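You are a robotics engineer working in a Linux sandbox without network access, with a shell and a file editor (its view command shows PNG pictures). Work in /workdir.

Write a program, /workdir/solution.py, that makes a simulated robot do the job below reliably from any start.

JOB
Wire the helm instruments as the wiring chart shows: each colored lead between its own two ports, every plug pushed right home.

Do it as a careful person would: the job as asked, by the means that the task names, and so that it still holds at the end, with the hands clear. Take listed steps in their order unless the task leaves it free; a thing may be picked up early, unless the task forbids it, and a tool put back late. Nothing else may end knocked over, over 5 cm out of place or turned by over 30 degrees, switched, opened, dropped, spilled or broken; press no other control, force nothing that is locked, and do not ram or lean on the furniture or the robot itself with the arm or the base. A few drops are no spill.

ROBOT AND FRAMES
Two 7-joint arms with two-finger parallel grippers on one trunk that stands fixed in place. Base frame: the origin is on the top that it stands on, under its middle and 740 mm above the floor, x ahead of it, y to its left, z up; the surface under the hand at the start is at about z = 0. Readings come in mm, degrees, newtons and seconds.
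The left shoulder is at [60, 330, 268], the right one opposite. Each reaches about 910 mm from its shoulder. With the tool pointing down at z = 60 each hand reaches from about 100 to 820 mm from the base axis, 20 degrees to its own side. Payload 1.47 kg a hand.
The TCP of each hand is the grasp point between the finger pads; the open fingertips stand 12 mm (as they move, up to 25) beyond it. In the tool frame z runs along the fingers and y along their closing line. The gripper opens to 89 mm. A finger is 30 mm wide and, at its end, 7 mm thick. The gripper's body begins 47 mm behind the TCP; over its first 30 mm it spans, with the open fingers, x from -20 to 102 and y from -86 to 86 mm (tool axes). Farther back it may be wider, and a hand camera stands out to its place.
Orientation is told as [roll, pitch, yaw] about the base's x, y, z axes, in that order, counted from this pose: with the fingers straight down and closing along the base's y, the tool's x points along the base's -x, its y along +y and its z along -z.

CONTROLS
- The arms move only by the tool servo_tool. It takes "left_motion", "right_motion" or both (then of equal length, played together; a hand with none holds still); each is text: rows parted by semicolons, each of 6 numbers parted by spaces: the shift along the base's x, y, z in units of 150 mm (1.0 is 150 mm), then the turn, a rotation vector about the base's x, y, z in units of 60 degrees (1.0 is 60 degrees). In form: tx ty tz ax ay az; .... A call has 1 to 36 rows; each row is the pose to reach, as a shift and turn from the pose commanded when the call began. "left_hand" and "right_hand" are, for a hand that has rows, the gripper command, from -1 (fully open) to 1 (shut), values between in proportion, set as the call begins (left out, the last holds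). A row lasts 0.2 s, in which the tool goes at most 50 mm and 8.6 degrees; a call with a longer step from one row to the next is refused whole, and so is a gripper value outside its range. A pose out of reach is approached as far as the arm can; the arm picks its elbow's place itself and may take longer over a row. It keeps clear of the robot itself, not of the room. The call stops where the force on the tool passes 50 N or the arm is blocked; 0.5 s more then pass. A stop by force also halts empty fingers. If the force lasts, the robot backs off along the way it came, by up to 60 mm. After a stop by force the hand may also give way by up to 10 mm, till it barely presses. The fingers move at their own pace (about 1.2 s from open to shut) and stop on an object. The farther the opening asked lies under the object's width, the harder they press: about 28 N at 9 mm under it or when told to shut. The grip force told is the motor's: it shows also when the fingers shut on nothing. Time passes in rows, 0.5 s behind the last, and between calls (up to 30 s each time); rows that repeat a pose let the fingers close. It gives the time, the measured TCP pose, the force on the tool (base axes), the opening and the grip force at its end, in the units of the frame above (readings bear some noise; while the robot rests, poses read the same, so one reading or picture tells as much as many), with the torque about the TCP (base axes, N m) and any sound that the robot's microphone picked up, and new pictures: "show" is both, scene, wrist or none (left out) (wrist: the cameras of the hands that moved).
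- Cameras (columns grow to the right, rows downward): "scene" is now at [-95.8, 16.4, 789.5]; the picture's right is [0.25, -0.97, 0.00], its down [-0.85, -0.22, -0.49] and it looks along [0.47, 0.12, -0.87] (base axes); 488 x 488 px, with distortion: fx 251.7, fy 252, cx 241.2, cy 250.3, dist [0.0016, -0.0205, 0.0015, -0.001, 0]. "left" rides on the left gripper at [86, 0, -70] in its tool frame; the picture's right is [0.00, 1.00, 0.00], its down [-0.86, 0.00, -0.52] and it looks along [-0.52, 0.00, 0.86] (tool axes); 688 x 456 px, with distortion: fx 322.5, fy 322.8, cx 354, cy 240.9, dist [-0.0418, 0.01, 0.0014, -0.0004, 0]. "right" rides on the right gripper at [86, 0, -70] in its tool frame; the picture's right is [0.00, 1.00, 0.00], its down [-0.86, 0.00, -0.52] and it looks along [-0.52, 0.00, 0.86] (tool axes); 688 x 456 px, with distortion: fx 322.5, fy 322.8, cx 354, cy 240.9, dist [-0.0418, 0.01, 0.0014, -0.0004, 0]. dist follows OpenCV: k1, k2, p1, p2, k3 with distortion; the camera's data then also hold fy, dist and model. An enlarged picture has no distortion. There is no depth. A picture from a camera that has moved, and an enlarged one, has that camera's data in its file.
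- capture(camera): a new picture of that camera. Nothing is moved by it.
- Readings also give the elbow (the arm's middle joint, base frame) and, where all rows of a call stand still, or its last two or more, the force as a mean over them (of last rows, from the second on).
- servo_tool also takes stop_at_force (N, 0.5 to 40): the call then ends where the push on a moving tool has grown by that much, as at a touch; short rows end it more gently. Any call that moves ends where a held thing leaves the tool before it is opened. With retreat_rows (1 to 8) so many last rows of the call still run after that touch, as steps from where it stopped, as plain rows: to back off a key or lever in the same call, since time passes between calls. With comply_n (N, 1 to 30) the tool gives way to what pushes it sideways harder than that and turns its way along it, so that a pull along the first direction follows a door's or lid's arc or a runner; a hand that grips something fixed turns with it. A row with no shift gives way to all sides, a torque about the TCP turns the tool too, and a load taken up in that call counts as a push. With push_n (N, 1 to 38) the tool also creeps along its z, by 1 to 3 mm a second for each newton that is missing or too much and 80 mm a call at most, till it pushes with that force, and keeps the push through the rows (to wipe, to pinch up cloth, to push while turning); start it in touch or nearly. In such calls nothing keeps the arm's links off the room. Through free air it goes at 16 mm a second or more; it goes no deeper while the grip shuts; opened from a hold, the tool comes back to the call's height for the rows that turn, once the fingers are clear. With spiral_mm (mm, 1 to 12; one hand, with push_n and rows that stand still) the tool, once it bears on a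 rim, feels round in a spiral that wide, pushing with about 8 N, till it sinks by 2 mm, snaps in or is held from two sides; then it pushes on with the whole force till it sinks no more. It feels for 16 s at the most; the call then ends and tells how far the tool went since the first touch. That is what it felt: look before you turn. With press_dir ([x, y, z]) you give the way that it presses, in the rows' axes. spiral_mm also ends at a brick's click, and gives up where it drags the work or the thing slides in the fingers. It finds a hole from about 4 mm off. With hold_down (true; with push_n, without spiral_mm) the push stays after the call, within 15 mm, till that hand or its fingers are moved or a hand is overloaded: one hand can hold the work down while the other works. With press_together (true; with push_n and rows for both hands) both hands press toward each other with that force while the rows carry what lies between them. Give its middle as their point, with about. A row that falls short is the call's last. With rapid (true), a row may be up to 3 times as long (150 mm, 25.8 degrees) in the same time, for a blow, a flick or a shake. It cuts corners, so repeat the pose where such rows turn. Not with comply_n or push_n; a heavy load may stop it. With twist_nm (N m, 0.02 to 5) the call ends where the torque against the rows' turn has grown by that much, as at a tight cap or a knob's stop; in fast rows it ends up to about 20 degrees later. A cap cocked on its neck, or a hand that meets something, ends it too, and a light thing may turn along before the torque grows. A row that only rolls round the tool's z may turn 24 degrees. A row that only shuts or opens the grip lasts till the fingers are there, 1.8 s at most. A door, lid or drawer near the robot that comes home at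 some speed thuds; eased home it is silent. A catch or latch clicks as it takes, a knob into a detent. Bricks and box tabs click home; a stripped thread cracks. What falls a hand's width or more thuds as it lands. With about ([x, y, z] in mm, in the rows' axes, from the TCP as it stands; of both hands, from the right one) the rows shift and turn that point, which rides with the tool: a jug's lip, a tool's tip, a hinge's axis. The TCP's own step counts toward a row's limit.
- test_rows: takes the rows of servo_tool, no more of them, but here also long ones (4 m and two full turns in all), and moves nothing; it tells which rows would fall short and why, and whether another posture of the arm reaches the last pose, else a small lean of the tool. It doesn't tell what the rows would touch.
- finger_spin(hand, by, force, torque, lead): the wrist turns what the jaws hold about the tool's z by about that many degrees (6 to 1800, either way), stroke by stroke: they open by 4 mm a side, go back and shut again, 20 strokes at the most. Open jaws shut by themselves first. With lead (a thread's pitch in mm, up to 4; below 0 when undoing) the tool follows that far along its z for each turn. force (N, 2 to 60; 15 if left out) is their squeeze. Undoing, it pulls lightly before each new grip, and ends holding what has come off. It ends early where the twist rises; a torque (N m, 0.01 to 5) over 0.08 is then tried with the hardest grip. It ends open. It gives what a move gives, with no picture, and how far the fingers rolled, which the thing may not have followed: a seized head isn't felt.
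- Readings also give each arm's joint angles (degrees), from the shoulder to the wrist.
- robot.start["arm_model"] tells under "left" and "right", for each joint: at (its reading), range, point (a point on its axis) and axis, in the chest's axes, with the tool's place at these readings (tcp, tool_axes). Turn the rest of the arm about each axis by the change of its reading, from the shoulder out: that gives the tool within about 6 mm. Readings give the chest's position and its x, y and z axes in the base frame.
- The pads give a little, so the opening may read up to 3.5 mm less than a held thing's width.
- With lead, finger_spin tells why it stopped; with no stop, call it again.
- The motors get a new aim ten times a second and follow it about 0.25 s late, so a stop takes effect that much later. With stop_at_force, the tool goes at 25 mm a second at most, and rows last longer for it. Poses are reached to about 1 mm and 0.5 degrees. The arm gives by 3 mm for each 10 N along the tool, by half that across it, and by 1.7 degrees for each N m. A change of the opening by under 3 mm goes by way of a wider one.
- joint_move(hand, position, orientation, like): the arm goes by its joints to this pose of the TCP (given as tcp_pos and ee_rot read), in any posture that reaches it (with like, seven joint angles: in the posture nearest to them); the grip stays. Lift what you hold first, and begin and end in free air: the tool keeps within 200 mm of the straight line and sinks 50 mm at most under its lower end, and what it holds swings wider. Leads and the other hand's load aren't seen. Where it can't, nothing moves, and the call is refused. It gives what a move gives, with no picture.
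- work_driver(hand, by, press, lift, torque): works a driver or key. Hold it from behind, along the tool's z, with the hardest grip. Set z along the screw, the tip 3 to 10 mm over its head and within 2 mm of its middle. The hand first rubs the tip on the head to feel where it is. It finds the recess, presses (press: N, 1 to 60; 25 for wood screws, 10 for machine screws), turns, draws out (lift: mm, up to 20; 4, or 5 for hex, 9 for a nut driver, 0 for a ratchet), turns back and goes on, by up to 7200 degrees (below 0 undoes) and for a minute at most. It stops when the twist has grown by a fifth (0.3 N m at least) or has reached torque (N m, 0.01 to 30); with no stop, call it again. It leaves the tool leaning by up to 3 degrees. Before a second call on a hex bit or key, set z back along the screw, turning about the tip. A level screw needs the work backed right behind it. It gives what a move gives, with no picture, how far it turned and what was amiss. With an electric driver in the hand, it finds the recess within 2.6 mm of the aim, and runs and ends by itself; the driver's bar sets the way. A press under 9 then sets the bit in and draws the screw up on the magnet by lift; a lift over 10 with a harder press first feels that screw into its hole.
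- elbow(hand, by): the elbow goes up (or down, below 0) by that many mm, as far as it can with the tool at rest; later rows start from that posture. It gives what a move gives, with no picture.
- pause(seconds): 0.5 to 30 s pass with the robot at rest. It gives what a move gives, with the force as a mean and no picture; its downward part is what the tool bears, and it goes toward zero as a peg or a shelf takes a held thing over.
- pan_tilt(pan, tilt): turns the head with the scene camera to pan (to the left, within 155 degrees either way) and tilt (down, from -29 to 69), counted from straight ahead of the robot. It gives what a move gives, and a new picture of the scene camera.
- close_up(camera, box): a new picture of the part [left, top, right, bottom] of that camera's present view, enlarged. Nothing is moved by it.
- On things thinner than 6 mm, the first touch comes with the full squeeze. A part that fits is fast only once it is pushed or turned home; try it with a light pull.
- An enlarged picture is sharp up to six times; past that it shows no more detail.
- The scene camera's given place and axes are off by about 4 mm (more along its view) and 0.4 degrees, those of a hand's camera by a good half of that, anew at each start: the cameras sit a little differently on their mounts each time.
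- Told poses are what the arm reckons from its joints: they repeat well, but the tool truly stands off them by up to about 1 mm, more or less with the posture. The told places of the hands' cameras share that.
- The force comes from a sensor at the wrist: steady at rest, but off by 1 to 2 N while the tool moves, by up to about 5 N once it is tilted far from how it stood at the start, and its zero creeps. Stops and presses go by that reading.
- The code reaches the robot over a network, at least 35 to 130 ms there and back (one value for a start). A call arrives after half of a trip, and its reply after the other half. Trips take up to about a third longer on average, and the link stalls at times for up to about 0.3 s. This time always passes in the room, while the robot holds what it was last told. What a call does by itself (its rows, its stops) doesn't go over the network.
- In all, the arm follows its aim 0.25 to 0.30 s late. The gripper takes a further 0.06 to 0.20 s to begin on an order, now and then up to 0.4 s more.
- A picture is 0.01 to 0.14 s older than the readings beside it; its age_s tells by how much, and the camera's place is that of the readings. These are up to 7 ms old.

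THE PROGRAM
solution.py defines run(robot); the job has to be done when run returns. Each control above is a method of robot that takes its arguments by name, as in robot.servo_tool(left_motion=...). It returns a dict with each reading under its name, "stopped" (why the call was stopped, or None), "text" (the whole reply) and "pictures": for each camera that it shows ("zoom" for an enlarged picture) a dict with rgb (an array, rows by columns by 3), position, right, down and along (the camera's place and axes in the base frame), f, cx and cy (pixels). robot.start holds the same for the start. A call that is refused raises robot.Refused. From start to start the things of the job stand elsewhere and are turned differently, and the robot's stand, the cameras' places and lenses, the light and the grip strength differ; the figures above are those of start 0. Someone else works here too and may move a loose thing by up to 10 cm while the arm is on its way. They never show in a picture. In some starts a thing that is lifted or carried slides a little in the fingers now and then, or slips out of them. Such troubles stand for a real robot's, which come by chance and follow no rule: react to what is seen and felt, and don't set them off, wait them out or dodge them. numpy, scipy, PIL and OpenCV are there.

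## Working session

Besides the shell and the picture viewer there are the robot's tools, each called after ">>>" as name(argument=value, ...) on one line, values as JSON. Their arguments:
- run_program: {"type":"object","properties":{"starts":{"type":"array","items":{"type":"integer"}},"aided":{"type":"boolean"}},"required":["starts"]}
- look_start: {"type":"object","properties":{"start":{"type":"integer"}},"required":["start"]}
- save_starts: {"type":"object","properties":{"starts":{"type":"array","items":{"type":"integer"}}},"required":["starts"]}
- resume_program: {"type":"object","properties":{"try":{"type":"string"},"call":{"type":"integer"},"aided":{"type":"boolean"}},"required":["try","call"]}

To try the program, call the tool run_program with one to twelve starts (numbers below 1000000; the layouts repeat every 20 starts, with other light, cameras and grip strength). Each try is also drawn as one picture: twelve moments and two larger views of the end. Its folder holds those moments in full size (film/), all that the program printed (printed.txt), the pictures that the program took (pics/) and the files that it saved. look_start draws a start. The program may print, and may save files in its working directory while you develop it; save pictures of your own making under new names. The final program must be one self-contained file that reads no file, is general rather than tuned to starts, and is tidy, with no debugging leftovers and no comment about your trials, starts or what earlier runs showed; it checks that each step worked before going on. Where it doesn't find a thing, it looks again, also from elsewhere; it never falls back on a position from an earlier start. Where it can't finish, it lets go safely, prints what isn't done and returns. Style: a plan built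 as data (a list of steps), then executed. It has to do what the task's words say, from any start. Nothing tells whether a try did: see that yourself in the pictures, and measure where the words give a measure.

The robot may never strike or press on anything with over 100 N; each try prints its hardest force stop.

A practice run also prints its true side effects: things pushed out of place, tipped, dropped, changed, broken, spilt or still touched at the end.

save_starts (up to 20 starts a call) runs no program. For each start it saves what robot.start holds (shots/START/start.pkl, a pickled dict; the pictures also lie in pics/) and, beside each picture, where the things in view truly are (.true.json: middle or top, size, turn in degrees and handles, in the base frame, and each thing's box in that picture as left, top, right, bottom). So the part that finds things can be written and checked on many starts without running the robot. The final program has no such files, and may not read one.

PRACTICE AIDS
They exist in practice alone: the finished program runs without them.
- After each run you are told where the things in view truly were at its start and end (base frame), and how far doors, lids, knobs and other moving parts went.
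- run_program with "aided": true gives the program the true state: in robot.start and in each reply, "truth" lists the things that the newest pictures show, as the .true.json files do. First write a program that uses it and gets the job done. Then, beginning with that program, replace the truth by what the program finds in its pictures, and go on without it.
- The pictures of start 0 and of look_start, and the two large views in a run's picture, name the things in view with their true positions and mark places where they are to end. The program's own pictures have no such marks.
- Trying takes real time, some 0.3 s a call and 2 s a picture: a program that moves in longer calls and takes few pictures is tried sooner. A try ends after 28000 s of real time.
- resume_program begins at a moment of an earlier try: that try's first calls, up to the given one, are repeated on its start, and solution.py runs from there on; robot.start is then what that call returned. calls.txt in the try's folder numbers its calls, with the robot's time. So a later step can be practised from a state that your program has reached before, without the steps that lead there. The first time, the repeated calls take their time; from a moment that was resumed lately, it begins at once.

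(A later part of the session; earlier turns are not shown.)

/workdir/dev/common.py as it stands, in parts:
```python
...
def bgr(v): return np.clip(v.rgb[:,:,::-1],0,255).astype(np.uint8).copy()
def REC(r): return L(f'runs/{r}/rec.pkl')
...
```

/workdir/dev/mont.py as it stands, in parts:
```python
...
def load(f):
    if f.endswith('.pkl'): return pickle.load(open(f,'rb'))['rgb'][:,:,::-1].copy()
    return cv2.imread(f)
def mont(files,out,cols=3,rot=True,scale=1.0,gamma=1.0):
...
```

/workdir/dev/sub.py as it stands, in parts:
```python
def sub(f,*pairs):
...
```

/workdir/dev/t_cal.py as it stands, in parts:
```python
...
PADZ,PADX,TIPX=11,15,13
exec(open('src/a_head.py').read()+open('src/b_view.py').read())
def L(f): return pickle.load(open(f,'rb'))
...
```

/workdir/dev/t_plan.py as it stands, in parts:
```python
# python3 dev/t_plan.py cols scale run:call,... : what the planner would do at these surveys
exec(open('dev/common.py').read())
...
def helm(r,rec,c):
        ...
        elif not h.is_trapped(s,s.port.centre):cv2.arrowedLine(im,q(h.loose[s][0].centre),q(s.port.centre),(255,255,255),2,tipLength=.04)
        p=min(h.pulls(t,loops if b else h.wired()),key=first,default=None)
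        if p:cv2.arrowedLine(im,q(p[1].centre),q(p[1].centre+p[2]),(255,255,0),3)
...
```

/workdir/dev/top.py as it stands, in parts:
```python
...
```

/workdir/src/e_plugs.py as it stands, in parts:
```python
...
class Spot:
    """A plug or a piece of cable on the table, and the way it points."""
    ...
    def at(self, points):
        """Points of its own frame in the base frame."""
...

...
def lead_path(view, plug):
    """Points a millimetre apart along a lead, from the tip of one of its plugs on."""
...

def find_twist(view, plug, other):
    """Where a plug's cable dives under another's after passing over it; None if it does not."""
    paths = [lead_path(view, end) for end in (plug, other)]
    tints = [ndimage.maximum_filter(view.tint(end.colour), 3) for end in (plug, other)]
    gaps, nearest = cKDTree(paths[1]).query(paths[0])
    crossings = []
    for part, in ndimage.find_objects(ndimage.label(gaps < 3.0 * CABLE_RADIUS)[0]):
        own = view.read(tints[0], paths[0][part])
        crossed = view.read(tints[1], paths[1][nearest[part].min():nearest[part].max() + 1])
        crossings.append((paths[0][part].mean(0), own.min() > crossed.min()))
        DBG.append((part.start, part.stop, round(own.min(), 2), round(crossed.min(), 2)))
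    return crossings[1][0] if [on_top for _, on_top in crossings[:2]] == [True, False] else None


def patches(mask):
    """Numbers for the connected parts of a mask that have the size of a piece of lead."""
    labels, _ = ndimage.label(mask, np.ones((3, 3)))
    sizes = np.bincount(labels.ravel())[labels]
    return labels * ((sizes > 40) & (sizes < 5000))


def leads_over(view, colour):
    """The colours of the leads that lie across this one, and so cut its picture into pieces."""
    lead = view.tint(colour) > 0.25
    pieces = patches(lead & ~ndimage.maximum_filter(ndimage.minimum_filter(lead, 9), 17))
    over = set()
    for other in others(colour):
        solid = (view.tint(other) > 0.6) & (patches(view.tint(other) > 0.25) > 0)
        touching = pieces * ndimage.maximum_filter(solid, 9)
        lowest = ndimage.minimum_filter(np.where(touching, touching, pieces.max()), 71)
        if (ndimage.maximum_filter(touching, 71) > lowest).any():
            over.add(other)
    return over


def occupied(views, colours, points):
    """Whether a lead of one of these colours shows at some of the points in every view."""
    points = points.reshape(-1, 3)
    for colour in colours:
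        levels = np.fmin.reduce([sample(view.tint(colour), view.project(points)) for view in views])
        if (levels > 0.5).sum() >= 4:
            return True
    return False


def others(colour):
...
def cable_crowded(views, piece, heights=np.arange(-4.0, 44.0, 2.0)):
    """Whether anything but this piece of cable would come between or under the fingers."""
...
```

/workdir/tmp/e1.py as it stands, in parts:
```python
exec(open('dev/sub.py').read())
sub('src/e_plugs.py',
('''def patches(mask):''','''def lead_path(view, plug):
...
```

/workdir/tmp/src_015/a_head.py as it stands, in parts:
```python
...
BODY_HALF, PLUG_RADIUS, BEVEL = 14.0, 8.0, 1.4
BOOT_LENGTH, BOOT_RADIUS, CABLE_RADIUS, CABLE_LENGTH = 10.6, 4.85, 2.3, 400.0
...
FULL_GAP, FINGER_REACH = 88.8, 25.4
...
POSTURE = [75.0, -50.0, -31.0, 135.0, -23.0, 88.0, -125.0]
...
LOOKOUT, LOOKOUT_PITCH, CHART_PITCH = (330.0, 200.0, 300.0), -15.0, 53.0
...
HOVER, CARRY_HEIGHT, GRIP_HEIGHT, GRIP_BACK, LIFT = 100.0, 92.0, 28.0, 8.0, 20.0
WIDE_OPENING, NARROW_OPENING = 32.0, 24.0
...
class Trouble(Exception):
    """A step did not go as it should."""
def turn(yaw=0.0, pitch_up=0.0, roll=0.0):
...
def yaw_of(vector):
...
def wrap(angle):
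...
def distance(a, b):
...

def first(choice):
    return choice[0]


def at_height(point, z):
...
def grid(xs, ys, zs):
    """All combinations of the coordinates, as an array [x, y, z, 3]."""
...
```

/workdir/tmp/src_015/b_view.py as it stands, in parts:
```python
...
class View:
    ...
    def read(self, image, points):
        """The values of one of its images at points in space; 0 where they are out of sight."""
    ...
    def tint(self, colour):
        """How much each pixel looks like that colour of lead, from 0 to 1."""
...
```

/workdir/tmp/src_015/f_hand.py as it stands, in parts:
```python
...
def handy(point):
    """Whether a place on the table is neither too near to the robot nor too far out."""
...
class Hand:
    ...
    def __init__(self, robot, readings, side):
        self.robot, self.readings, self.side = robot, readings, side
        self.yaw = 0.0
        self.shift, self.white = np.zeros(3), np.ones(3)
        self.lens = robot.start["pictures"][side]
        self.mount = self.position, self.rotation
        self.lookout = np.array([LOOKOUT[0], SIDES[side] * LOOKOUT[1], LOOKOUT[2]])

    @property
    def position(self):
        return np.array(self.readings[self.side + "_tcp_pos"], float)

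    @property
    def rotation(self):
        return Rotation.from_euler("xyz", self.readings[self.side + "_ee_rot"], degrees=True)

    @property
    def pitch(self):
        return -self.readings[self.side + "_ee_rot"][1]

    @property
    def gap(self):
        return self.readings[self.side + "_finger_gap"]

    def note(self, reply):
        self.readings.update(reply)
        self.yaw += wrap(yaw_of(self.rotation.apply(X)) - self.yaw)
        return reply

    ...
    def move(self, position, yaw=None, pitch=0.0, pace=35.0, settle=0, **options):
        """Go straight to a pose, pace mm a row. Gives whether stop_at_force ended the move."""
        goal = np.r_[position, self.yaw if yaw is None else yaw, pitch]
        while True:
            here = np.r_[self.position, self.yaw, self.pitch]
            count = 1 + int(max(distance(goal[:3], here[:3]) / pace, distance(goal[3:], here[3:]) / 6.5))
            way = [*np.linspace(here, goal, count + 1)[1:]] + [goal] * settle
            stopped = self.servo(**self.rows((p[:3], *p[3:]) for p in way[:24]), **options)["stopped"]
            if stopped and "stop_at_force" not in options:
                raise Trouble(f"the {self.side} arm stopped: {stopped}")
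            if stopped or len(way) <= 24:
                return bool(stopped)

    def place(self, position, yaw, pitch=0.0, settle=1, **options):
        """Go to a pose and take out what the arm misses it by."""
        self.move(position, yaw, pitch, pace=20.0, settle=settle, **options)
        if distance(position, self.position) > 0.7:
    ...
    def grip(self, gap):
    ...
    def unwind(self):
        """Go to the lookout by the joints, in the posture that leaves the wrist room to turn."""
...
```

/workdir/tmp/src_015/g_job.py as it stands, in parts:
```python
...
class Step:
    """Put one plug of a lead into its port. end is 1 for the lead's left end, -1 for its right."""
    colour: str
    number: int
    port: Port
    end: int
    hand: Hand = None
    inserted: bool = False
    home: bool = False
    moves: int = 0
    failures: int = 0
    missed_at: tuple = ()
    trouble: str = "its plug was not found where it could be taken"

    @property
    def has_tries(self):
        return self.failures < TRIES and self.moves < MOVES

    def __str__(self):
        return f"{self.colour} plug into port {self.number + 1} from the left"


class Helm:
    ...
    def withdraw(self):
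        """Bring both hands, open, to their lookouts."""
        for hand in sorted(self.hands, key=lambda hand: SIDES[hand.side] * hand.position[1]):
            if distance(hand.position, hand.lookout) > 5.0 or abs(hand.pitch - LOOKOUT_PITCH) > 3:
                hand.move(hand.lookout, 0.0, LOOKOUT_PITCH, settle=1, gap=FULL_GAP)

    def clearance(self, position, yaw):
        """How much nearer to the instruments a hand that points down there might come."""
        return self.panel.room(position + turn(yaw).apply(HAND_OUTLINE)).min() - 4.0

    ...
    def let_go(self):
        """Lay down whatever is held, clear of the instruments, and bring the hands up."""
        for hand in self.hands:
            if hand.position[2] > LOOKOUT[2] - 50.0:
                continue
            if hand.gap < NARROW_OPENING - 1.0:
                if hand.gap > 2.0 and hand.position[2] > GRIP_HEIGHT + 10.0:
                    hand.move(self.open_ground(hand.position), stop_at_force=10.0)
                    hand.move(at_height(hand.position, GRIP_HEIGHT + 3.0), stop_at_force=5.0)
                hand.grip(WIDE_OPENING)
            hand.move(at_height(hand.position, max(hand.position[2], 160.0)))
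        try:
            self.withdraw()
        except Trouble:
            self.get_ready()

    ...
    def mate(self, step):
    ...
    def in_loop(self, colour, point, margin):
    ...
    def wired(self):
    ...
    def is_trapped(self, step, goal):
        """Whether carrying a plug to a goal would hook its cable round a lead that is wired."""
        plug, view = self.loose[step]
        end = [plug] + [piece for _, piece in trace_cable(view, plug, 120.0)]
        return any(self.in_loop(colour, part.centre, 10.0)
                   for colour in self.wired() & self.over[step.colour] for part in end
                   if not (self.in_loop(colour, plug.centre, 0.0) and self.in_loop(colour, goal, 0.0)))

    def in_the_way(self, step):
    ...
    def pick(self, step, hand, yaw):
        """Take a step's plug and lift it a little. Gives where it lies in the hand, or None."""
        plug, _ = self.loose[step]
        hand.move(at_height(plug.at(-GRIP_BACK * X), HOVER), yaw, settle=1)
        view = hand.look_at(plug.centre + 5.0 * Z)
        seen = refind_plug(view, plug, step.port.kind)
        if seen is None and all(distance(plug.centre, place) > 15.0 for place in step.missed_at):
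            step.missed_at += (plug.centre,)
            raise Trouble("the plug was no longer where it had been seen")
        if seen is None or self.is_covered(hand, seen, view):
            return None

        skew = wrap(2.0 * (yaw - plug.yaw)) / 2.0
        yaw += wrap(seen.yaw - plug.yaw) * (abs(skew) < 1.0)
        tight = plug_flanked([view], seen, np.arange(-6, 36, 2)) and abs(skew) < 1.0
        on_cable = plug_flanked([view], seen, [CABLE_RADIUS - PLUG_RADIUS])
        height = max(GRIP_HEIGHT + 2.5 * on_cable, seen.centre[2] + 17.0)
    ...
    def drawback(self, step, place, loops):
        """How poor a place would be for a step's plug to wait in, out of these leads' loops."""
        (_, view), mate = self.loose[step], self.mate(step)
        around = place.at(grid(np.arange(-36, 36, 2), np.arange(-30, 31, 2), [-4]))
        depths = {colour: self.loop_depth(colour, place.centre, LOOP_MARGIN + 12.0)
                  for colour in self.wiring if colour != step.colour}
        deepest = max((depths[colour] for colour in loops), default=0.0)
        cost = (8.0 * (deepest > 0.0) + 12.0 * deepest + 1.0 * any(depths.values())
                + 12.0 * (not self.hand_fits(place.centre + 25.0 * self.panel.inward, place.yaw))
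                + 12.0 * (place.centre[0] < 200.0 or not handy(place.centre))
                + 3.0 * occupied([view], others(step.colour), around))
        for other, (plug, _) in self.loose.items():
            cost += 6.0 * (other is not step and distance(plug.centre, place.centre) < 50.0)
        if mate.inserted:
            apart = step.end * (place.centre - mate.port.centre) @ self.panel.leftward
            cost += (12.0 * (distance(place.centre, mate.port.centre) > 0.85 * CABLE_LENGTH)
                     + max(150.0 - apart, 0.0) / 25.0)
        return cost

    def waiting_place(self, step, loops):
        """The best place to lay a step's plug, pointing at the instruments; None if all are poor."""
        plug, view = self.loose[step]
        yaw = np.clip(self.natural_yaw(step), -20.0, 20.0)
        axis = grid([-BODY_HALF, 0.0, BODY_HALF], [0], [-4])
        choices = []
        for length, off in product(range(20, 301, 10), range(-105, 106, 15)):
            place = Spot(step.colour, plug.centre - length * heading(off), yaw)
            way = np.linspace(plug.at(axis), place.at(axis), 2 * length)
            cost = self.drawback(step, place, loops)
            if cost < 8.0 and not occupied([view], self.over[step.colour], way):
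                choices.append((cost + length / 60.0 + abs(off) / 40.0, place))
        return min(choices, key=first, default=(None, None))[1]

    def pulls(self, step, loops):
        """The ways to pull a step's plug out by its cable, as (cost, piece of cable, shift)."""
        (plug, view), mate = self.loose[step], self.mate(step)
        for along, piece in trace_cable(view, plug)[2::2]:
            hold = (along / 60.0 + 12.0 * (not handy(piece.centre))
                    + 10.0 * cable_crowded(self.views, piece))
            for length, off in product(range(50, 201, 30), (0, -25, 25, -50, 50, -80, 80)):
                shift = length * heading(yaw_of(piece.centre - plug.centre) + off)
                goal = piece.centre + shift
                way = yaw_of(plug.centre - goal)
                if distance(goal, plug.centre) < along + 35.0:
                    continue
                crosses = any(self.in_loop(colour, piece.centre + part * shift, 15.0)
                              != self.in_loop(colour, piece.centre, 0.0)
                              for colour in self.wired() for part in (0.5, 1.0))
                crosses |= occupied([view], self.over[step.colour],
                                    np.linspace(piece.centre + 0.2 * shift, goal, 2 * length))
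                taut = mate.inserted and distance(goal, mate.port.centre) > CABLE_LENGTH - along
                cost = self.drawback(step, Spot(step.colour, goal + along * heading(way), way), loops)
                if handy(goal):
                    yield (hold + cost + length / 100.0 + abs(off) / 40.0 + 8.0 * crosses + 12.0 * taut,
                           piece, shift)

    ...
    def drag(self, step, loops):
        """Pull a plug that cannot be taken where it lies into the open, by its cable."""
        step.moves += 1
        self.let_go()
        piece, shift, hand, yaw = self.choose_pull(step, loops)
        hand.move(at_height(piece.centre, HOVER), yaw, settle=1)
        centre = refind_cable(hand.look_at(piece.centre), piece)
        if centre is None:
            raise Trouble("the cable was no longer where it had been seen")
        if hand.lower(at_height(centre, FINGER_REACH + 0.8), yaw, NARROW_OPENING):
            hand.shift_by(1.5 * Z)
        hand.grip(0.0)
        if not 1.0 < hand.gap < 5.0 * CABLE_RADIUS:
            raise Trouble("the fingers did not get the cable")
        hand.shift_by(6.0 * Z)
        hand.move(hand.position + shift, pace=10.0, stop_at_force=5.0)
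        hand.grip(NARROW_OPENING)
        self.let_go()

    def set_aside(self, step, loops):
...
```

```bash
cd /workdir && python3 - <<'E'
import pickle,numpy as np,glob
P=np.array([75.0, -50.0, -31.0, 135.0, -23.0, 88.0, -125.0])
for r in sorted(glob.glob('runs/01[45]*')):
    st,calls=pickle.load(open(f'{r}/rec.pkl','rb'));o={}
    for h,s in (('left',1),('right',-1)):
        D=[(int(np.abs(np.array(c[2][h+'_joint angles'])-P).max()),int(c[2][h+'_elbow'][2])) for c in calls if isinstance(c[2],dict) and c[2].get(h+'_tcp_pos') and np.linalg.norm(np.array(c[2][h+'_tcp_pos'])-[330,200*s,300])<5]
        o[h]=(D[0],max(D),min(d[1] for d in D))
    print(r[5:],o)
E
```

```text
014_start24 {'left': ((4, 504), (32, 441), 440), 'right': ((4, 503), (21, 489), 489)}
014_start26 {'left': ((4, 505), (48, 362), 361), 'right': ((4, 504), (42, 558), 504)}
014_start28 {'left': ((4, 502), (16, 517), 502), 'right': ((4, 503), (22, 548), 486)}
014_start29 {'left': ((4, 504), (33, 439), 438), 'right': ((4, 503), (30, 555), 503)}
014_start30 {'left': ((4, 503), (19, 543), 503), 'right': ((4, 503), (34, 556), 503)}
014_start31 {'left': ((4, 503), (28, 554), 503), 'right': ((4, 503), (24, 553), 503)}
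014_start32 {'left': ((4, 504), (46, 369), 366), 'right': ((4, 504), (26, 471), 470)}
014_start35 {'left': ((4, 504), (43, 388), 387), 'right': ((4, 504), (23, 552), 504)}
014_start36 {'left': ((4, 503), (24, 552), 503), 'right': ((4, 503), (17, 536), 503)}
014_start37 {'left': ((4, 504), (18, 509), 503), 'right': ((4, 504), (31, 556), 468)}
014_start38 {'left': ((4, 503), (43, 385), 384), 'right': ((4, 504), (33, 556), 504)}
014_start39 {'left': ((4, 504), (24, 553), 504), 'right': ((4, 504), (29, 457), 443)}
015_start41 {'left': ((4, 504), (26, 470), 467), 'right': ((4, 504), (24, 553), 504)}
015_start42 {'left': ((4, 504), (21, 489), 486), 'right': ((4, 505), (22, 549), 489)}
015_start43 {'left': ((4, 503), (26, 554), 503), 'right': ((4, 503), (29, 554), 503)}
015_start46 {'left': ((4, 504), (45, 379), 377), 'right': ((4, 504), (45, 558), 504)}
015_start48 {'left': ((4, 504), (18, 506), 503), 'right': ((4, 503), (185, 540), 355)}
015_start50 {'left': ((4, 503), (22, 547), 486), 'right': ((4, 503), (31, 555), 503)}
015_start51 {'left': ((4, 504), (116, 547), 377), 'right': ((4, 504), (28, 555), 461)}
015_start52 {'left': ((4, 503), (58, 558), 503), 'right': ((4, 504), (19, 542), 504)}
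015_start54 {'left': ((4, 503), (31, 447), 445), 'right': ((4, 503), (19, 502), 500)}
015_start55 {'left': ((4, 504), (37, 417), 416), 'right': ((4, 504), (23, 551), 504)}
015_start57 {'left': ((4, 504), (18, 509), 504), 'right': ((4, 504), (65, 275), 275)}
015_start58 {'left': ((4, 503), (45, 375), 368), 'right': ((4, 503), (18, 508), 503)}
```

```bash
cd /workdir && cat runs/015_start57/log.txt | cut -c1-170 | grep -v -E 'fit_held|refind_port|stand_out|camera_shift|read_chart|refind_plug|is_hooked F|push True|pick \[' | head -48; python3 dev/top.py 3 0.58 015_start57:n12
```

```text
 15    14   study_ports yaw 0.3 [ 480.6 -142.7   42. ]
 19    19   survey 2 views 0:b(338,54/8)=1.5 2:b(363,-67/15)=2.6 1:g(313,257/15)=6.2 4:g(343,136/7)=4.5 5:r(415,-207/-16)=2.8 8:r(372,-328/-15)=2.9 6:y(393,-137/7)=27.8 9
 19    19 set_aside  <green4> {'blue'}
 20    19   choose_hand (left 7.00)
 34    40   survey 2 views 0:b(338,54/8)=0.0 2:b(363,-67/15)=1.1 1:g(313,257/8)=6.2 4:g(242,134/8)=4.5 5:r(414,-207/-16)=2.8 8:r(372,-328/-15)=2.9 6:y(393,-138/8)=27.8 9:
 34    40 plug_in  <blue0>
 36    45   choose_hand (left 7.67)
 59    74   survey 2 views 2:b(343,-22/-54)=12.0 1:g(312,257/8)=8.8 4:g(260,141/1)=8.0 5:r(414,-207/-22)=2.8 8:r(373,-329/-14)=2.9 6:y(393,-137/7)=27.8 9:y(405,-263/-0)=2
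 59    74 set_aside  <yellow9> {'red'}
 60    74   choose_hand (right -0.00)
 76   100   survey 2 views 2:b(345,-18/-46)=12.0 1:g(312,257/7)=8.8 4:g(260,141/1)=8.0 5:r(417,-212/-14)=25.3 8:r(373,-328/-15)=25.5 6:y(390,-136/30)=26.7 9:y(406,-421/-2
 76   100 set_aside  <blue2> {'green'}
 78   104   choose_hand (right -45.69)
 93   125   survey 2 views 2:b(245,6/-76)=12.0 1:g(312,257/8)=32.3 4:g(261,140/0)=29.5 5:r(417,-212/-8)=25.3 8:r(373,-328/-15)=25.5 6:y(390,-136/30)=26.7 9:y(405,-422/-22
 93   125 plug_in  <blue2>
 95   129   choose_hand (right -75.69)
118   160   survey 2 views 1:g(312,257/8)=6.3 4:g(288,117/-15)=5.5 5:r(417,-212/-7)=25.3 8:r(373,-329/-15)=25.5 6:y(390,-136/30)=26.7 9:y(405,-422/-23)=26.5 y/r r/y
118   160 set_aside  <yellow6> {'blue', 'green'}
119   160   choose_hand (right 29.76)
132   180   survey 2 views 1:g(312,257/8)=4.8 4:g(287,117/-15)=4.0 5:r(399,-211/-8)=25.3 8:r(373,-329/-15)=25.5 6:y(303,-132/38)=26.7 9:y(405,-422/-29)=26.5 y/r r/y
132   180 plug_in  <green4>
134   185   choose_hand (right -14.80)
140   192   is_covered covered
140   192   pick None gaps [88.7, 88.7]
140   192 drag  <green4> {'blue'}
144   198   choose_hand (left -10.80)
156   215   survey 2 views 1:g(312,257/-0)=3.5 4:g(237,125/-9)=1.8 5:r(399,-211/-14)=25.3 8:r(373,-329/-15)=25.5 6:y(303,-133/37)=26.7 9:y(405,-422/-29)=26.5 y/r r/y
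156   215 plug_in  <green4>
158   220   choose_hand (right -8.67)
182   254   survey 2 views 1:g(289,167/75)=-12.0 5:r(399,-212/-8)=25.3 8:r(373,-329/-15)=25.5 6:y(304,-133/38)=26.7 9:y(405,-422/-29)=26.5 y/r r/y
182   254 plug_in  <green1>
184   257   choose_hand (left 75.20)
209   290   survey 2 views 5:r(399,-212/-8)=25.3 8:r(373,-329/-15)=25.5 6:y(303,-133/38)=26.7 9:y(405,-422/-29)=26.5 y/r r/y
209   290 plug_in  <red5>
210   290   choose_hand (right -7.72)
232   318   survey 2 views 8:r(374,-333/-8)=13.0 6:y(317,-123/60)=26.7 9:y(405,-421/-30)=26.5 y/r r/y
232   318 plug_in  <red8>
233   318   choose_hand (right -8.01)
255   346   survey 2 views 6:y(343,-165/60)=2.3 9:y(407,-420/-15)=6.8 r/y
255   346 plug_in  <yellow6>
255   346 drag  <yellow6> {'blue', 'red', 'green'}
256   346   choose_hand (right 48.32)
264   360   stopped: stopped in row 3 (right hand): the force on the tool changed by as much as was asked; the commanded pose now l
269   365   survey 2 views 6:y(351,-186/37)=6.3 9:y(407,-420/-14)=5.0 
269   365 plug_in  <yellow9>
270   365   choose_hand (right -14.35)
305   415   survey 8 views 6:y(351,-188/45)=-7.0 
305   415 plug_in  <yellow6>
```

View /workdir/tmp/m.png

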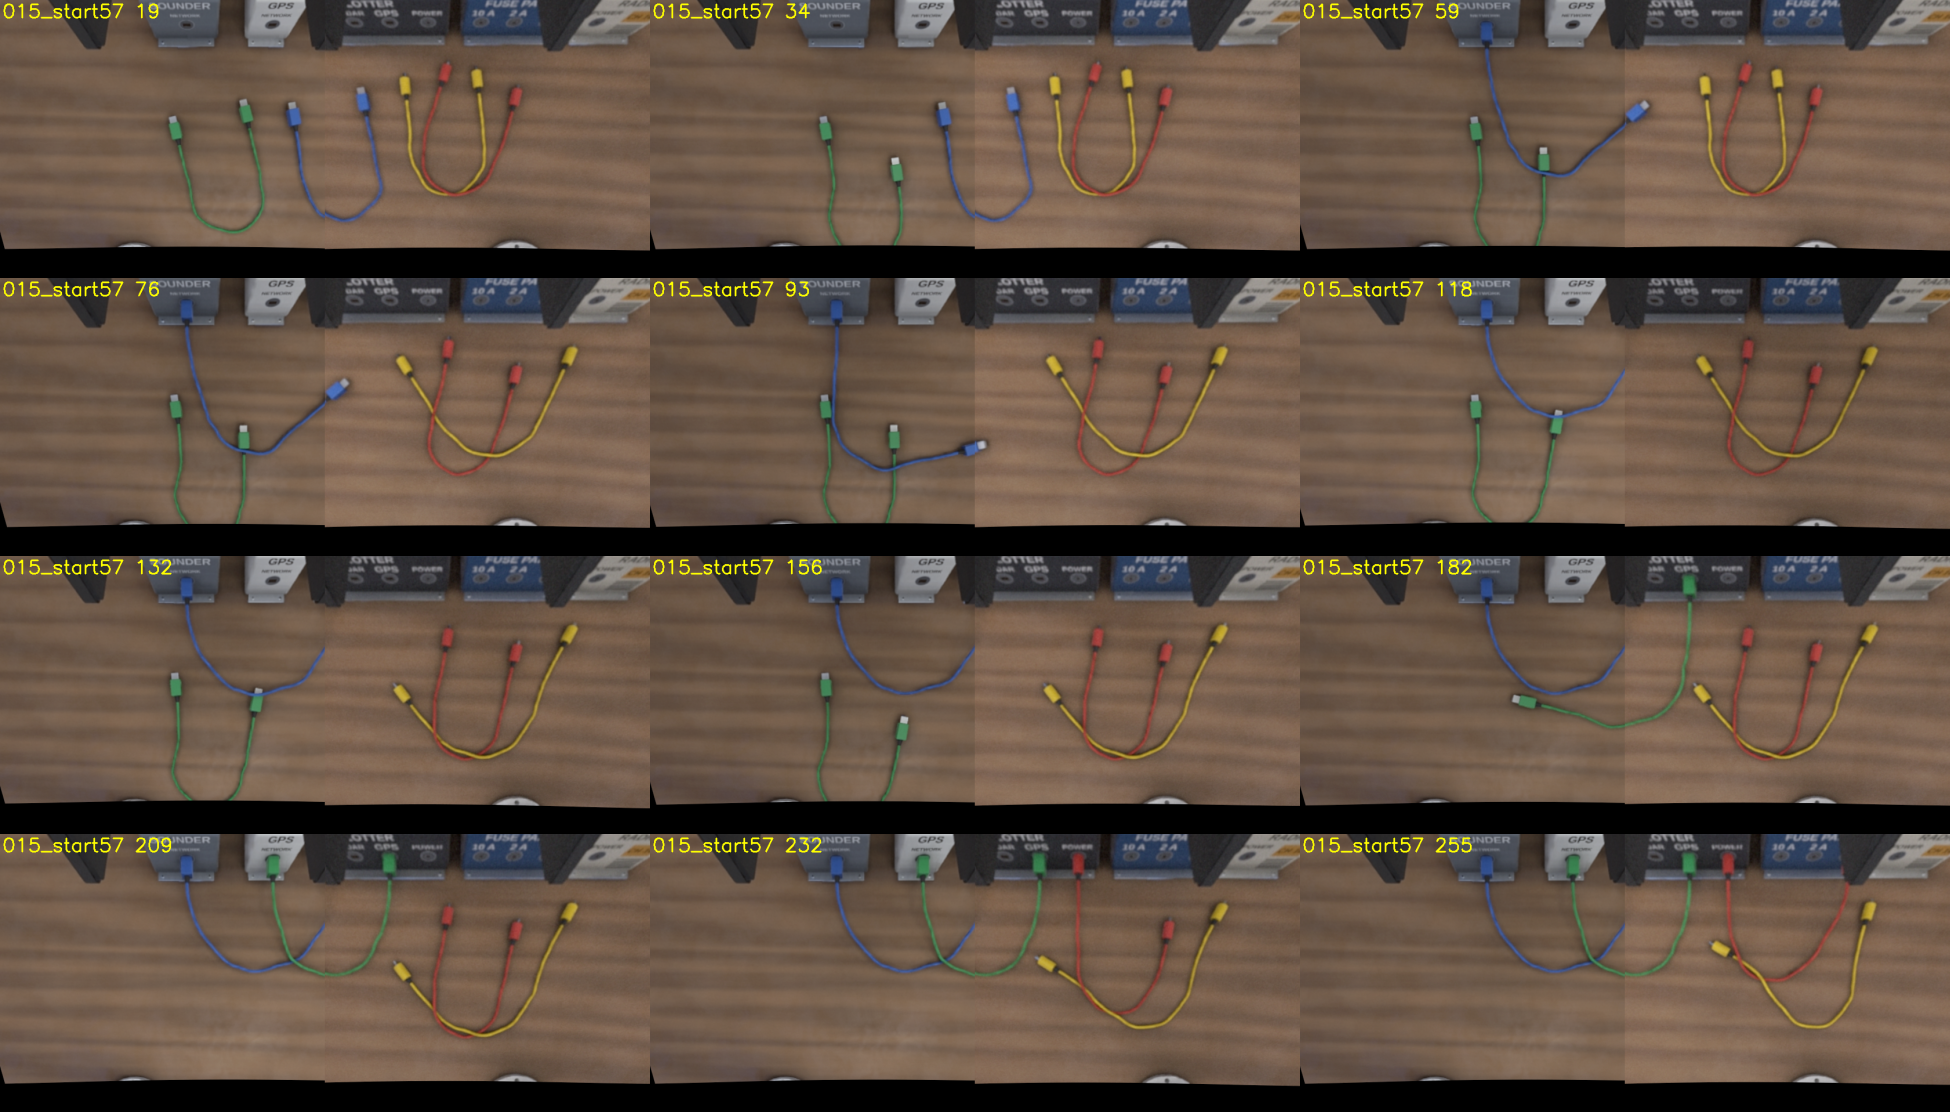

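```bash
cd /workdir && cat > tmp/x.py <<'E'
import sys;sys.argv=['x']
__name__='x'
exec(open('dev/t_plan.py').read())
N=dict(b='blue',g='green',r='red',y='yellow');ims=[]
for r,c,o in [('57',59,'gb'),('48',104,'gb'),('52',194,'rb'),('48',233,'rb'),('51',138,'gb'),('51',138,'bg')]:
    r='015_start'+r;rec=REC(r);h=helm(r,rec,c);other,colour=N[o[0]],N[o[1]]
    for view in h.views[:2]:
        lead = view.tint(colour) > 0.25
        pieces = patches(lead & ~ndimage.maximum_filter(ndimage.minimum_filter(lead, 9), 17))
        solid = (view.tint(other) > 0.6) & (patches(view.tint(other) > 0.25) > 0)
        touching = pieces * ndimage.maximum_filter(solid, 9)
        lowest = ndimage.minimum_filter(np.where(touching, touching, pieces.max()), 71)
        m=(ndimage.maximum_filter(touching, 71) > lowest)
        if m.any():
            y,x=np.argwhere(m).mean(0).astype(int);sl=np.s_[y:y+70,x:x+70]
            pad=lambda a:np.pad(a,((35,35),(35,35),(0,0)))
            t=np.stack([view.tint(colour),view.tint(other),0.5*(pieces>0)],-1)*255
            im=cv2.resize(np.vstack([pad(bgr(view))[sl][::-1,::-1],pad(t.astype(np.uint8))[sl][::-1,::-1]]),None,fx=4,fy=4,interpolation=0)
            cv2.putText(im,f'{r[9:]}:{c} {o}',(4,20),0,.7,(0,255,255),2);ims.append(im)
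mont(ims,'tmp/m.png',7,False,1.0)
E
python3 tmp/x.py
```

```text
(no output)
```

View /workdir/tmp/m.png

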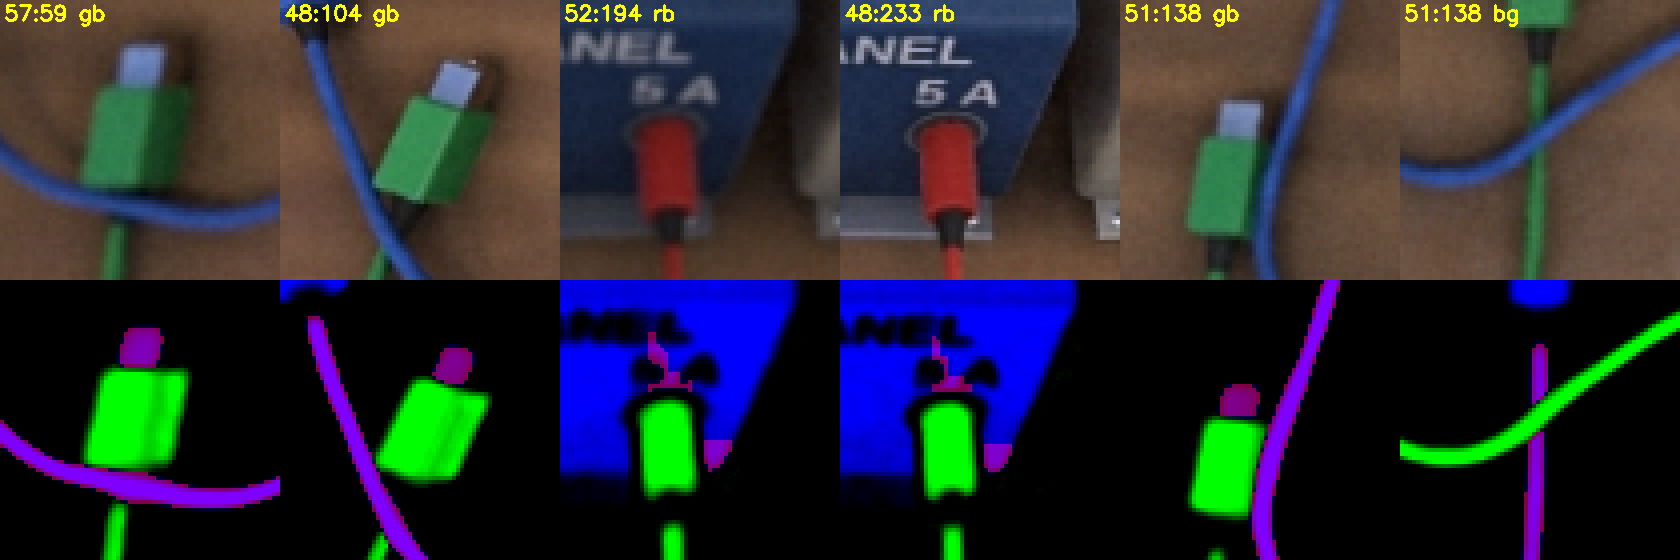

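```bash
cd /workdir && cat runs/015_start57/log.txt | cut -c1-170 | grep -v -E 'fit_held|refind_port|stand_out|camera_shift|read_chart|refind_plug|is_hooked F|push True|pick \[' | tail -n +48; python3 dev/top.py 3 0.58 015_start57:$(grep ' survey ' runs/015_start57/log.txt | tail -n +13 | awk '{print $1}' | paste -sd,)
```

```text
305   415 plug_in  <yellow6>
306   415   choose_hand (right 44.99)
312   421   is_covered covered
312   421   pick None gaps [88.3, 88.7]
312   421 drag  <yellow6> {'blue', 'red', 'green'}
315   425   test: right hand would fall short: row 2, 3 (row 2: joint 7 at its end (1 is at the shoulder); short by 11.0 mm and 0.0 degrees; another
316   425   choose_hand (right -119.01)
321   436   stopped: stopped in row 9 (right hand): the force on the tool changed by as much as was asked; the commanded pose now l
330   456   survey 2 views 6:y(282,-367/53)=-9.0 
330   456 plug_in  <yellow6>
331   456   test: right hand would fall short: row 1, 2, 3 (row 1: joint 2, 7 at its end (1 is at the shoulder); short by 17.0 mm and 3.0 degrees; a
332   456   test: right hand would fall short: row 2 (row 2: joint 2, 7 at its end (1 is at the shoulder); short by 37.0 mm and 0.0 degrees; another
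334   462   test: left hand would fall short: row 1, 2 (row 1: the arm is stretched; short by 18.0 mm and 2.0 degrees; another posture of the arm re
335   462   test: left hand would fall short: row 1, 2 (row 1: the arm is stretched; short by 20.0 mm and 1.0 degrees; another posture of the arm re
336   466   choose_hand (None None)
336   466 set_aside  <yellow6> {'blue', 'red', 'green'}
337   466   test: right hand would fall short: row 1, 2, 3 (row 1: joint 2, 7 at its end (1 is at the shoulder); short by 18.0 mm and 4.0 degrees; a
338   466   test: right hand would fall short: row 2 (row 2: joint 2, 7 at its end (1 is at the shoulder); short by 49.0 mm and 0.0 degrees; another
339   466   choose_hand (right -126.97)
353   491   survey 2 views 6:y(265,-363/52)=-8.0 
353   491 plug_in  <yellow6>
354   491   test: right hand would fall short: row 1, 2, 3 (row 1: joint 2, 7 at its end (1 is at the shoulder); short by 16.0 mm and 3.0 degrees; a
355   491   test: right hand would fall short: row 2 (row 2: joint 2, 7 at its end (1 is at the shoulder); short by 44.0 mm and 0.0 degrees; another
357   497   test: left hand would fall short: row 1, 2 (row 1: the arm is stretched; short by 9.0 mm and 1.0 degrees; another posture of the arm rea
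358   497   test: left hand would fall short: row 1, 2 (row 1: the arm is stretched; short by 9.0 mm and 1.0 degrees; another posture of the arm rea
359   502   choose_hand (None None)
359   502 set_aside  <yellow6> {'blue', 'red', 'green'}
360   502   test: right hand would fall short: row 1, 2, 3 (row 1: joint 2, 7 at its end (1 is at the shoulder); short by 16.0 mm and 3.0 degrees; a
361   502   test: right hand would fall short: row 2 (row 2: joint 2, 7 at its end (1 is at the shoulder); short by 46.0 mm and 0.0 degrees; another
362   502   choose_hand (right -127.60)
377   527   survey 2 views 6:y(261,-377/59)=-7.0 
377   527 plug_in  <yellow6>
378   527   test: right hand would fall short: row 1, 2, 3 (row 1: joint 2, 7 at its end (1 is at the shoulder); short by 36.0 mm and 8.0 degrees; a
379   527   test: right hand would fall short: row 1, 2 (row 1: joint 2, 7 at its end (1 is at the shoulder); short by 16.0 mm and 3.0 degrees; anot
381   532   test: left hand would fall short: row 1, 2, 3 (row 1: the arm is stretched; short by 25.0 mm and 2.0 degrees; another posture of the arm
382   532   test: left hand would fall short: row 1, 2, 3 (row 1: the arm is stretched; short by 25.0 mm and 2.0 degrees; another posture of the arm
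383   536   choose_hand (None None)
383   536 set_aside  <yellow6> {'blue', 'red', 'green'}
384   536   test: right hand would fall short: row 1, 2, 3 (row 1: joint 2, 7 at its end (1 is at the shoulder); short by 36.0 mm and 8.0 degrees; a
385   536   test: right hand would fall short: row 1, 2 (row 1: joint 2, 7 at its end (1 is at the shoulder); short by 16.0 mm and 3.0 degrees; anot
386   536   choose_hand (right -120.73)
400   562   survey 2 views 6:y(249,-182/75)=-7.0 
400   562 plug_in  <yellow6>
401   562   choose_hand (right 75.45)
437   616   push False {'comply_n': 2.0} [ 459.6 -179.9   64.9] F [-21.5, -1.0, 2.8] gap 16.1
```

View /workdir/tmp/m.png

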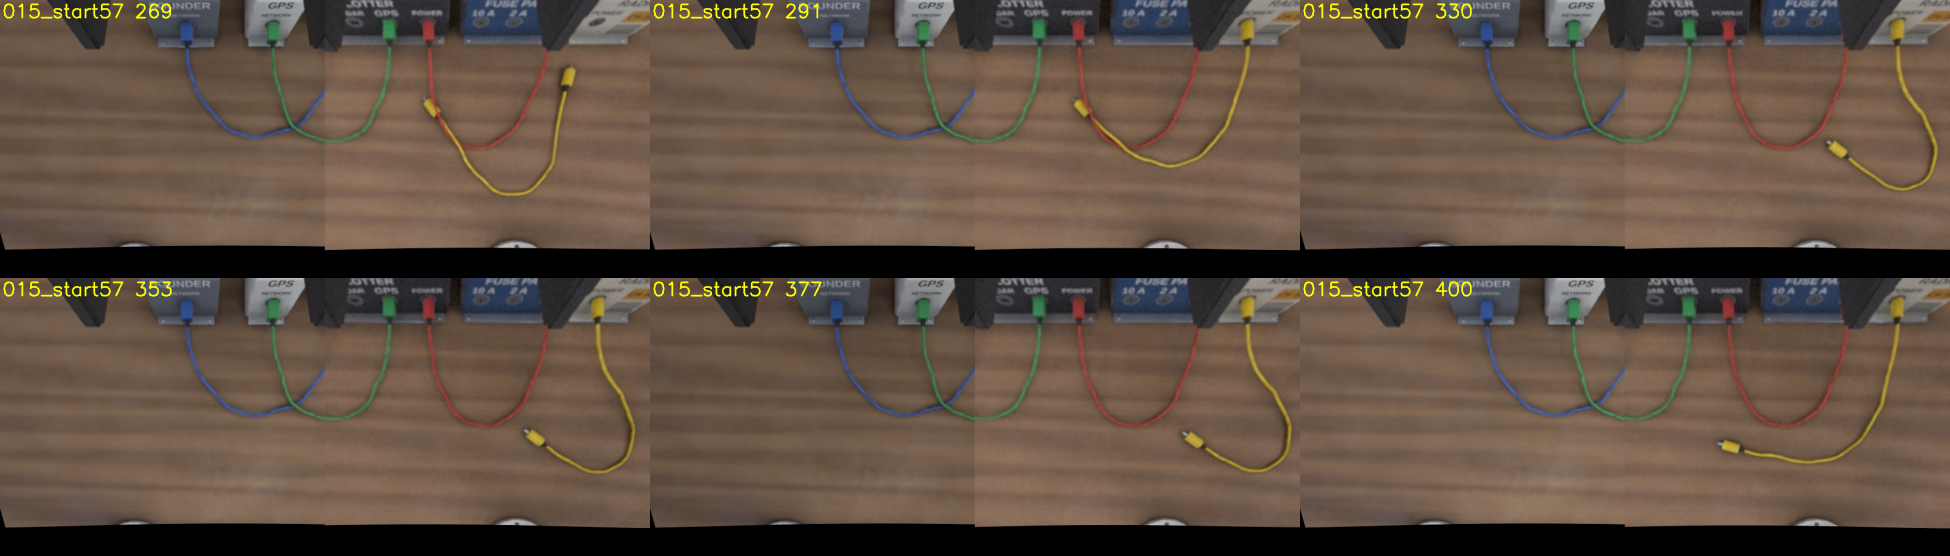

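```bash
cd /workdir && cat > tmp/e2.py <<'E'
exec(open('dev/sub.py').read())
s=open('src/e_plugs.py').read()
a=s.index('def find_twist');b=s.index('def occupied')
s=s[:a]+'''def find_twist(view, plug, other):
    """Where a plug's cable dives under another's just after passing over it, or None."""
    paths = [lead_path(view, end) for end in (plug, other)]
    tints = [ndimage.maximum_filter(view.tint(end.colour), 3) for end in (plug, other)]
    gaps, nearest = cKDTree(paths[1]).query(paths[0])
    crossings = [part for part, in ndimage.find_objects(ndimage.label(gaps < 3 * CABLE_RADIUS)[0])]

    def on_top(part):
        crossed = paths[1][nearest[part].min():nearest[part].max() + 1]
        return view.read(tints[0], paths[0][part]).min() > view.read(tints[1], crossed).min()

    if [on_top(part) for part in crossings[:2]] == [True, False] and crossings[0].start < 150:
        return paths[0][crossings[1]].mean(0)
    return None


def cable_parts(view, colour):
    """Numbers for the thin connected parts of one colour in a picture."""
    lead = view.tint(colour) > 0.25
    thin = lead & ~ndimage.maximum_filter(ndimage.minimum_filter(lead, 9), 17)
    labels, _ = ndimage.label(thin, np.ones((3, 3)))
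    return labels * (np.bincount(labels.ravel())[labels] > 40)


def leads_over(view, colour):
    """The colours of the leads that lie across this one, and so cut its picture into parts."""
    parts, over = cable_parts(view, colour), set()
    for other in others(colour):
        solid = (view.tint(other) > 0.6) & (cable_parts(view, other) > 0)
        touching = parts * ndimage.maximum_filter(solid, 9)
        lowest = ndimage.minimum_filter(np.where(touching, touching, parts.max()), 71)
        if (ndimage.maximum_filter(touching, 71) > lowest).any():
            over.add(other)
    return over


'''+s[b:]
open('src/e_plugs.py','w').write(s)

sub('src/a_head.py',('''def first(choice):''','''def near_any(point, places, within):
    return any(distance(point, place) < within for place in places)


def first(choice):'''))

sub('src/f_hand.py',
('''        self.yaw = 0.0
''','''        self.yaw, self.heard_pop = 0.0, False
'''),
('''    def note(self, reply):
        self.readings.update(reply)
''','''    @property
    def is_wound_up(self):
        return np.abs(np.subtract(self.readings[self.side + "_joint angles"], POSTURE)).max() > 40.0

    def note(self, reply):
        self.readings.update(reply)
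        self.heard_pop |= "pop" in str(reply.get("heard", ""))
'''),
('''            if stopped or len(way) <= 24:
                return bool(stopped)
''','''            if stopped or len(way) <= 24:
                break
        if not stopped and distance(position, self.position) > 12.0:
            raise Trouble(f"the {self.side} arm does not reach there")
        return bool(stopped)
'''))

sub('src/g_job.py',
('    missed_at: tuple = ()\n','    bad_places: tuple = ()\n'),
('''            if distance(hand.position, hand.lookout) > 5.0 or abs(hand.pitch - LOOKOUT_PITCH) > 3:
                hand.move(hand.lookout, 0.0, LOOKOUT_PITCH, settle=1, gap=FULL_GAP)
''','''            if distance(hand.position, hand.lookout) > 5.0 or abs(hand.pitch - LOOKOUT_PITCH) > 3:
                hand.move(hand.lookout, 0.0, LOOKOUT_PITCH, settle=1, gap=FULL_GAP)
            if hand.is_wound_up:
                hand.unwind()
                hand.move(hand.lookout, 0.0, LOOKOUT_PITCH, settle=1)
'''),
('''                hand.grip(WIDE_OPENING)
            hand.move(at_height(hand.position, max(hand.position[2], 160.0)))
''','''                hand.grip(WIDE_OPENING)
            if hand.position[2] < GRIP_HEIGHT + 15.0:
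                hand.move(hand.position + LIFT * Z)
            hand.grip(2.0 * WIDE_OPENING)
            hand.move(at_height(hand.position, max(hand.position[2], 160.0)))
'''),
('''        return any(self.in_loop(colour, part.centre, 10.0)
                   for colour in self.wired() & self.over[step.colour] for part in end
                   if not (self.in_loop(colour, plug.centre, 0.0) and self.in_loop(colour, goal, 0.0)))
''','''        return any(self.in_loop(colour, part.centre, 10.0) and not self.in_loop(colour, goal, 0.0)
                   for colour in self.wired() & self.over[step.colour] for part in end)
'''),
('''        if seen is None and all(distance(plug.centre, place) > 15.0 for place in step.missed_at):
            step.missed_at += (plug.centre,)
''','''        if seen is None and not near_any(plug.centre, step.bad_places, 15.0):
            step.bad_places += (plug.centre,)
'''),
('''                + 3.0 * occupied([view], others(step.colour), around))
''','''                + 3.0 * occupied([view], others(step.colour), around)
                + 3.0 * near_any(place.centre, step.bad_places, 80.0))
'''),
('max(150.0 - apart, 0.0) / 25.0)','max(200.0 - apart, 0.0) / 25.0)'),
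('''        axis = grid([-BODY_HALF, 0.0, BODY_HALF], [0], [-4])
''','''        axis = grid(BODY_HALF * np.arange(-4, 2), [0], [-4])
'''),
('''    def pulls(self, step, loops):''','''    def untwisted_place(self, step):
        """Where to lay a plug whose cable is twisted round another loose lead, or None."""
        plug, view = self.loose[step]
        for other, (end, _) in self.loose.items():
            if other.colour not in self.over[step.colour] or self.mate(step).inserted:
                continue
            pivot = find_twist(view, plug, end)
            if pivot is None:
                continue
            arm = plug.centre - pivot
            swing = wrap(yaw_of(end.centre - pivot) - yaw_of(arm))
            swing += np.copysign(np.degrees(55.0 / np.linalg.norm(arm)), swing)
            place = Spot(step.colour, pivot + turn(swing).apply(arm), plug.yaw + 0.6 * swing)
            if handy(place.centre):
                return place
        return None

    def pulls(self, step, loops):'''),
('''                    + 10.0 * cable_crowded(self.views, piece))
''','''                    + 20.0 * cable_crowded(self.views, piece)
                    + 25.0 * near_any(piece.centre, step.bad_places, 15.0))
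'''),
('''        hand.move(at_height(piece.centre, HOVER), yaw, settle=1)
        centre =''','''        step.bad_places += (piece.centre,)
        hand.move(at_height(piece.centre, HOVER), yaw, settle=1)
        centre ='''),
('''        hand.move(hand.position + shift, pace=10.0, stop_at_force=5.0)
''','''        hand.move(hand.position + shift, pace=10.0, stop_at_force=5.0)
        if distance(hand.position[:2], centre[:2]) > 30.0:
            step.bad_places = step.bad_places[:-1]
'''))
E
python3 tmp/e2.py && python3 - <<'E'
s=open('/workdir/dev/t_plan.py').read()
s=s.replace("        p=min(h.pulls","""        for u in h.loose:
            w=h.untwisted_place(u)
            if w:cv2.arrowedLine(im,q(h.loose[u][0].centre),q(w.centre),(0,255,0),2);cv2.line(im,q(w.at(-25*X)),q(w.at(25*X)),(0,160,255),12)
        p=min(h.pulls""")
open('/workdir/dev/t_plan.py','w').write(s)
E
python3 dev/t_plan.py 3 0.58 015_start48:19 015_start52:19 015_start58:19,205 015_start57:59,330
```

```text
(no output)
```

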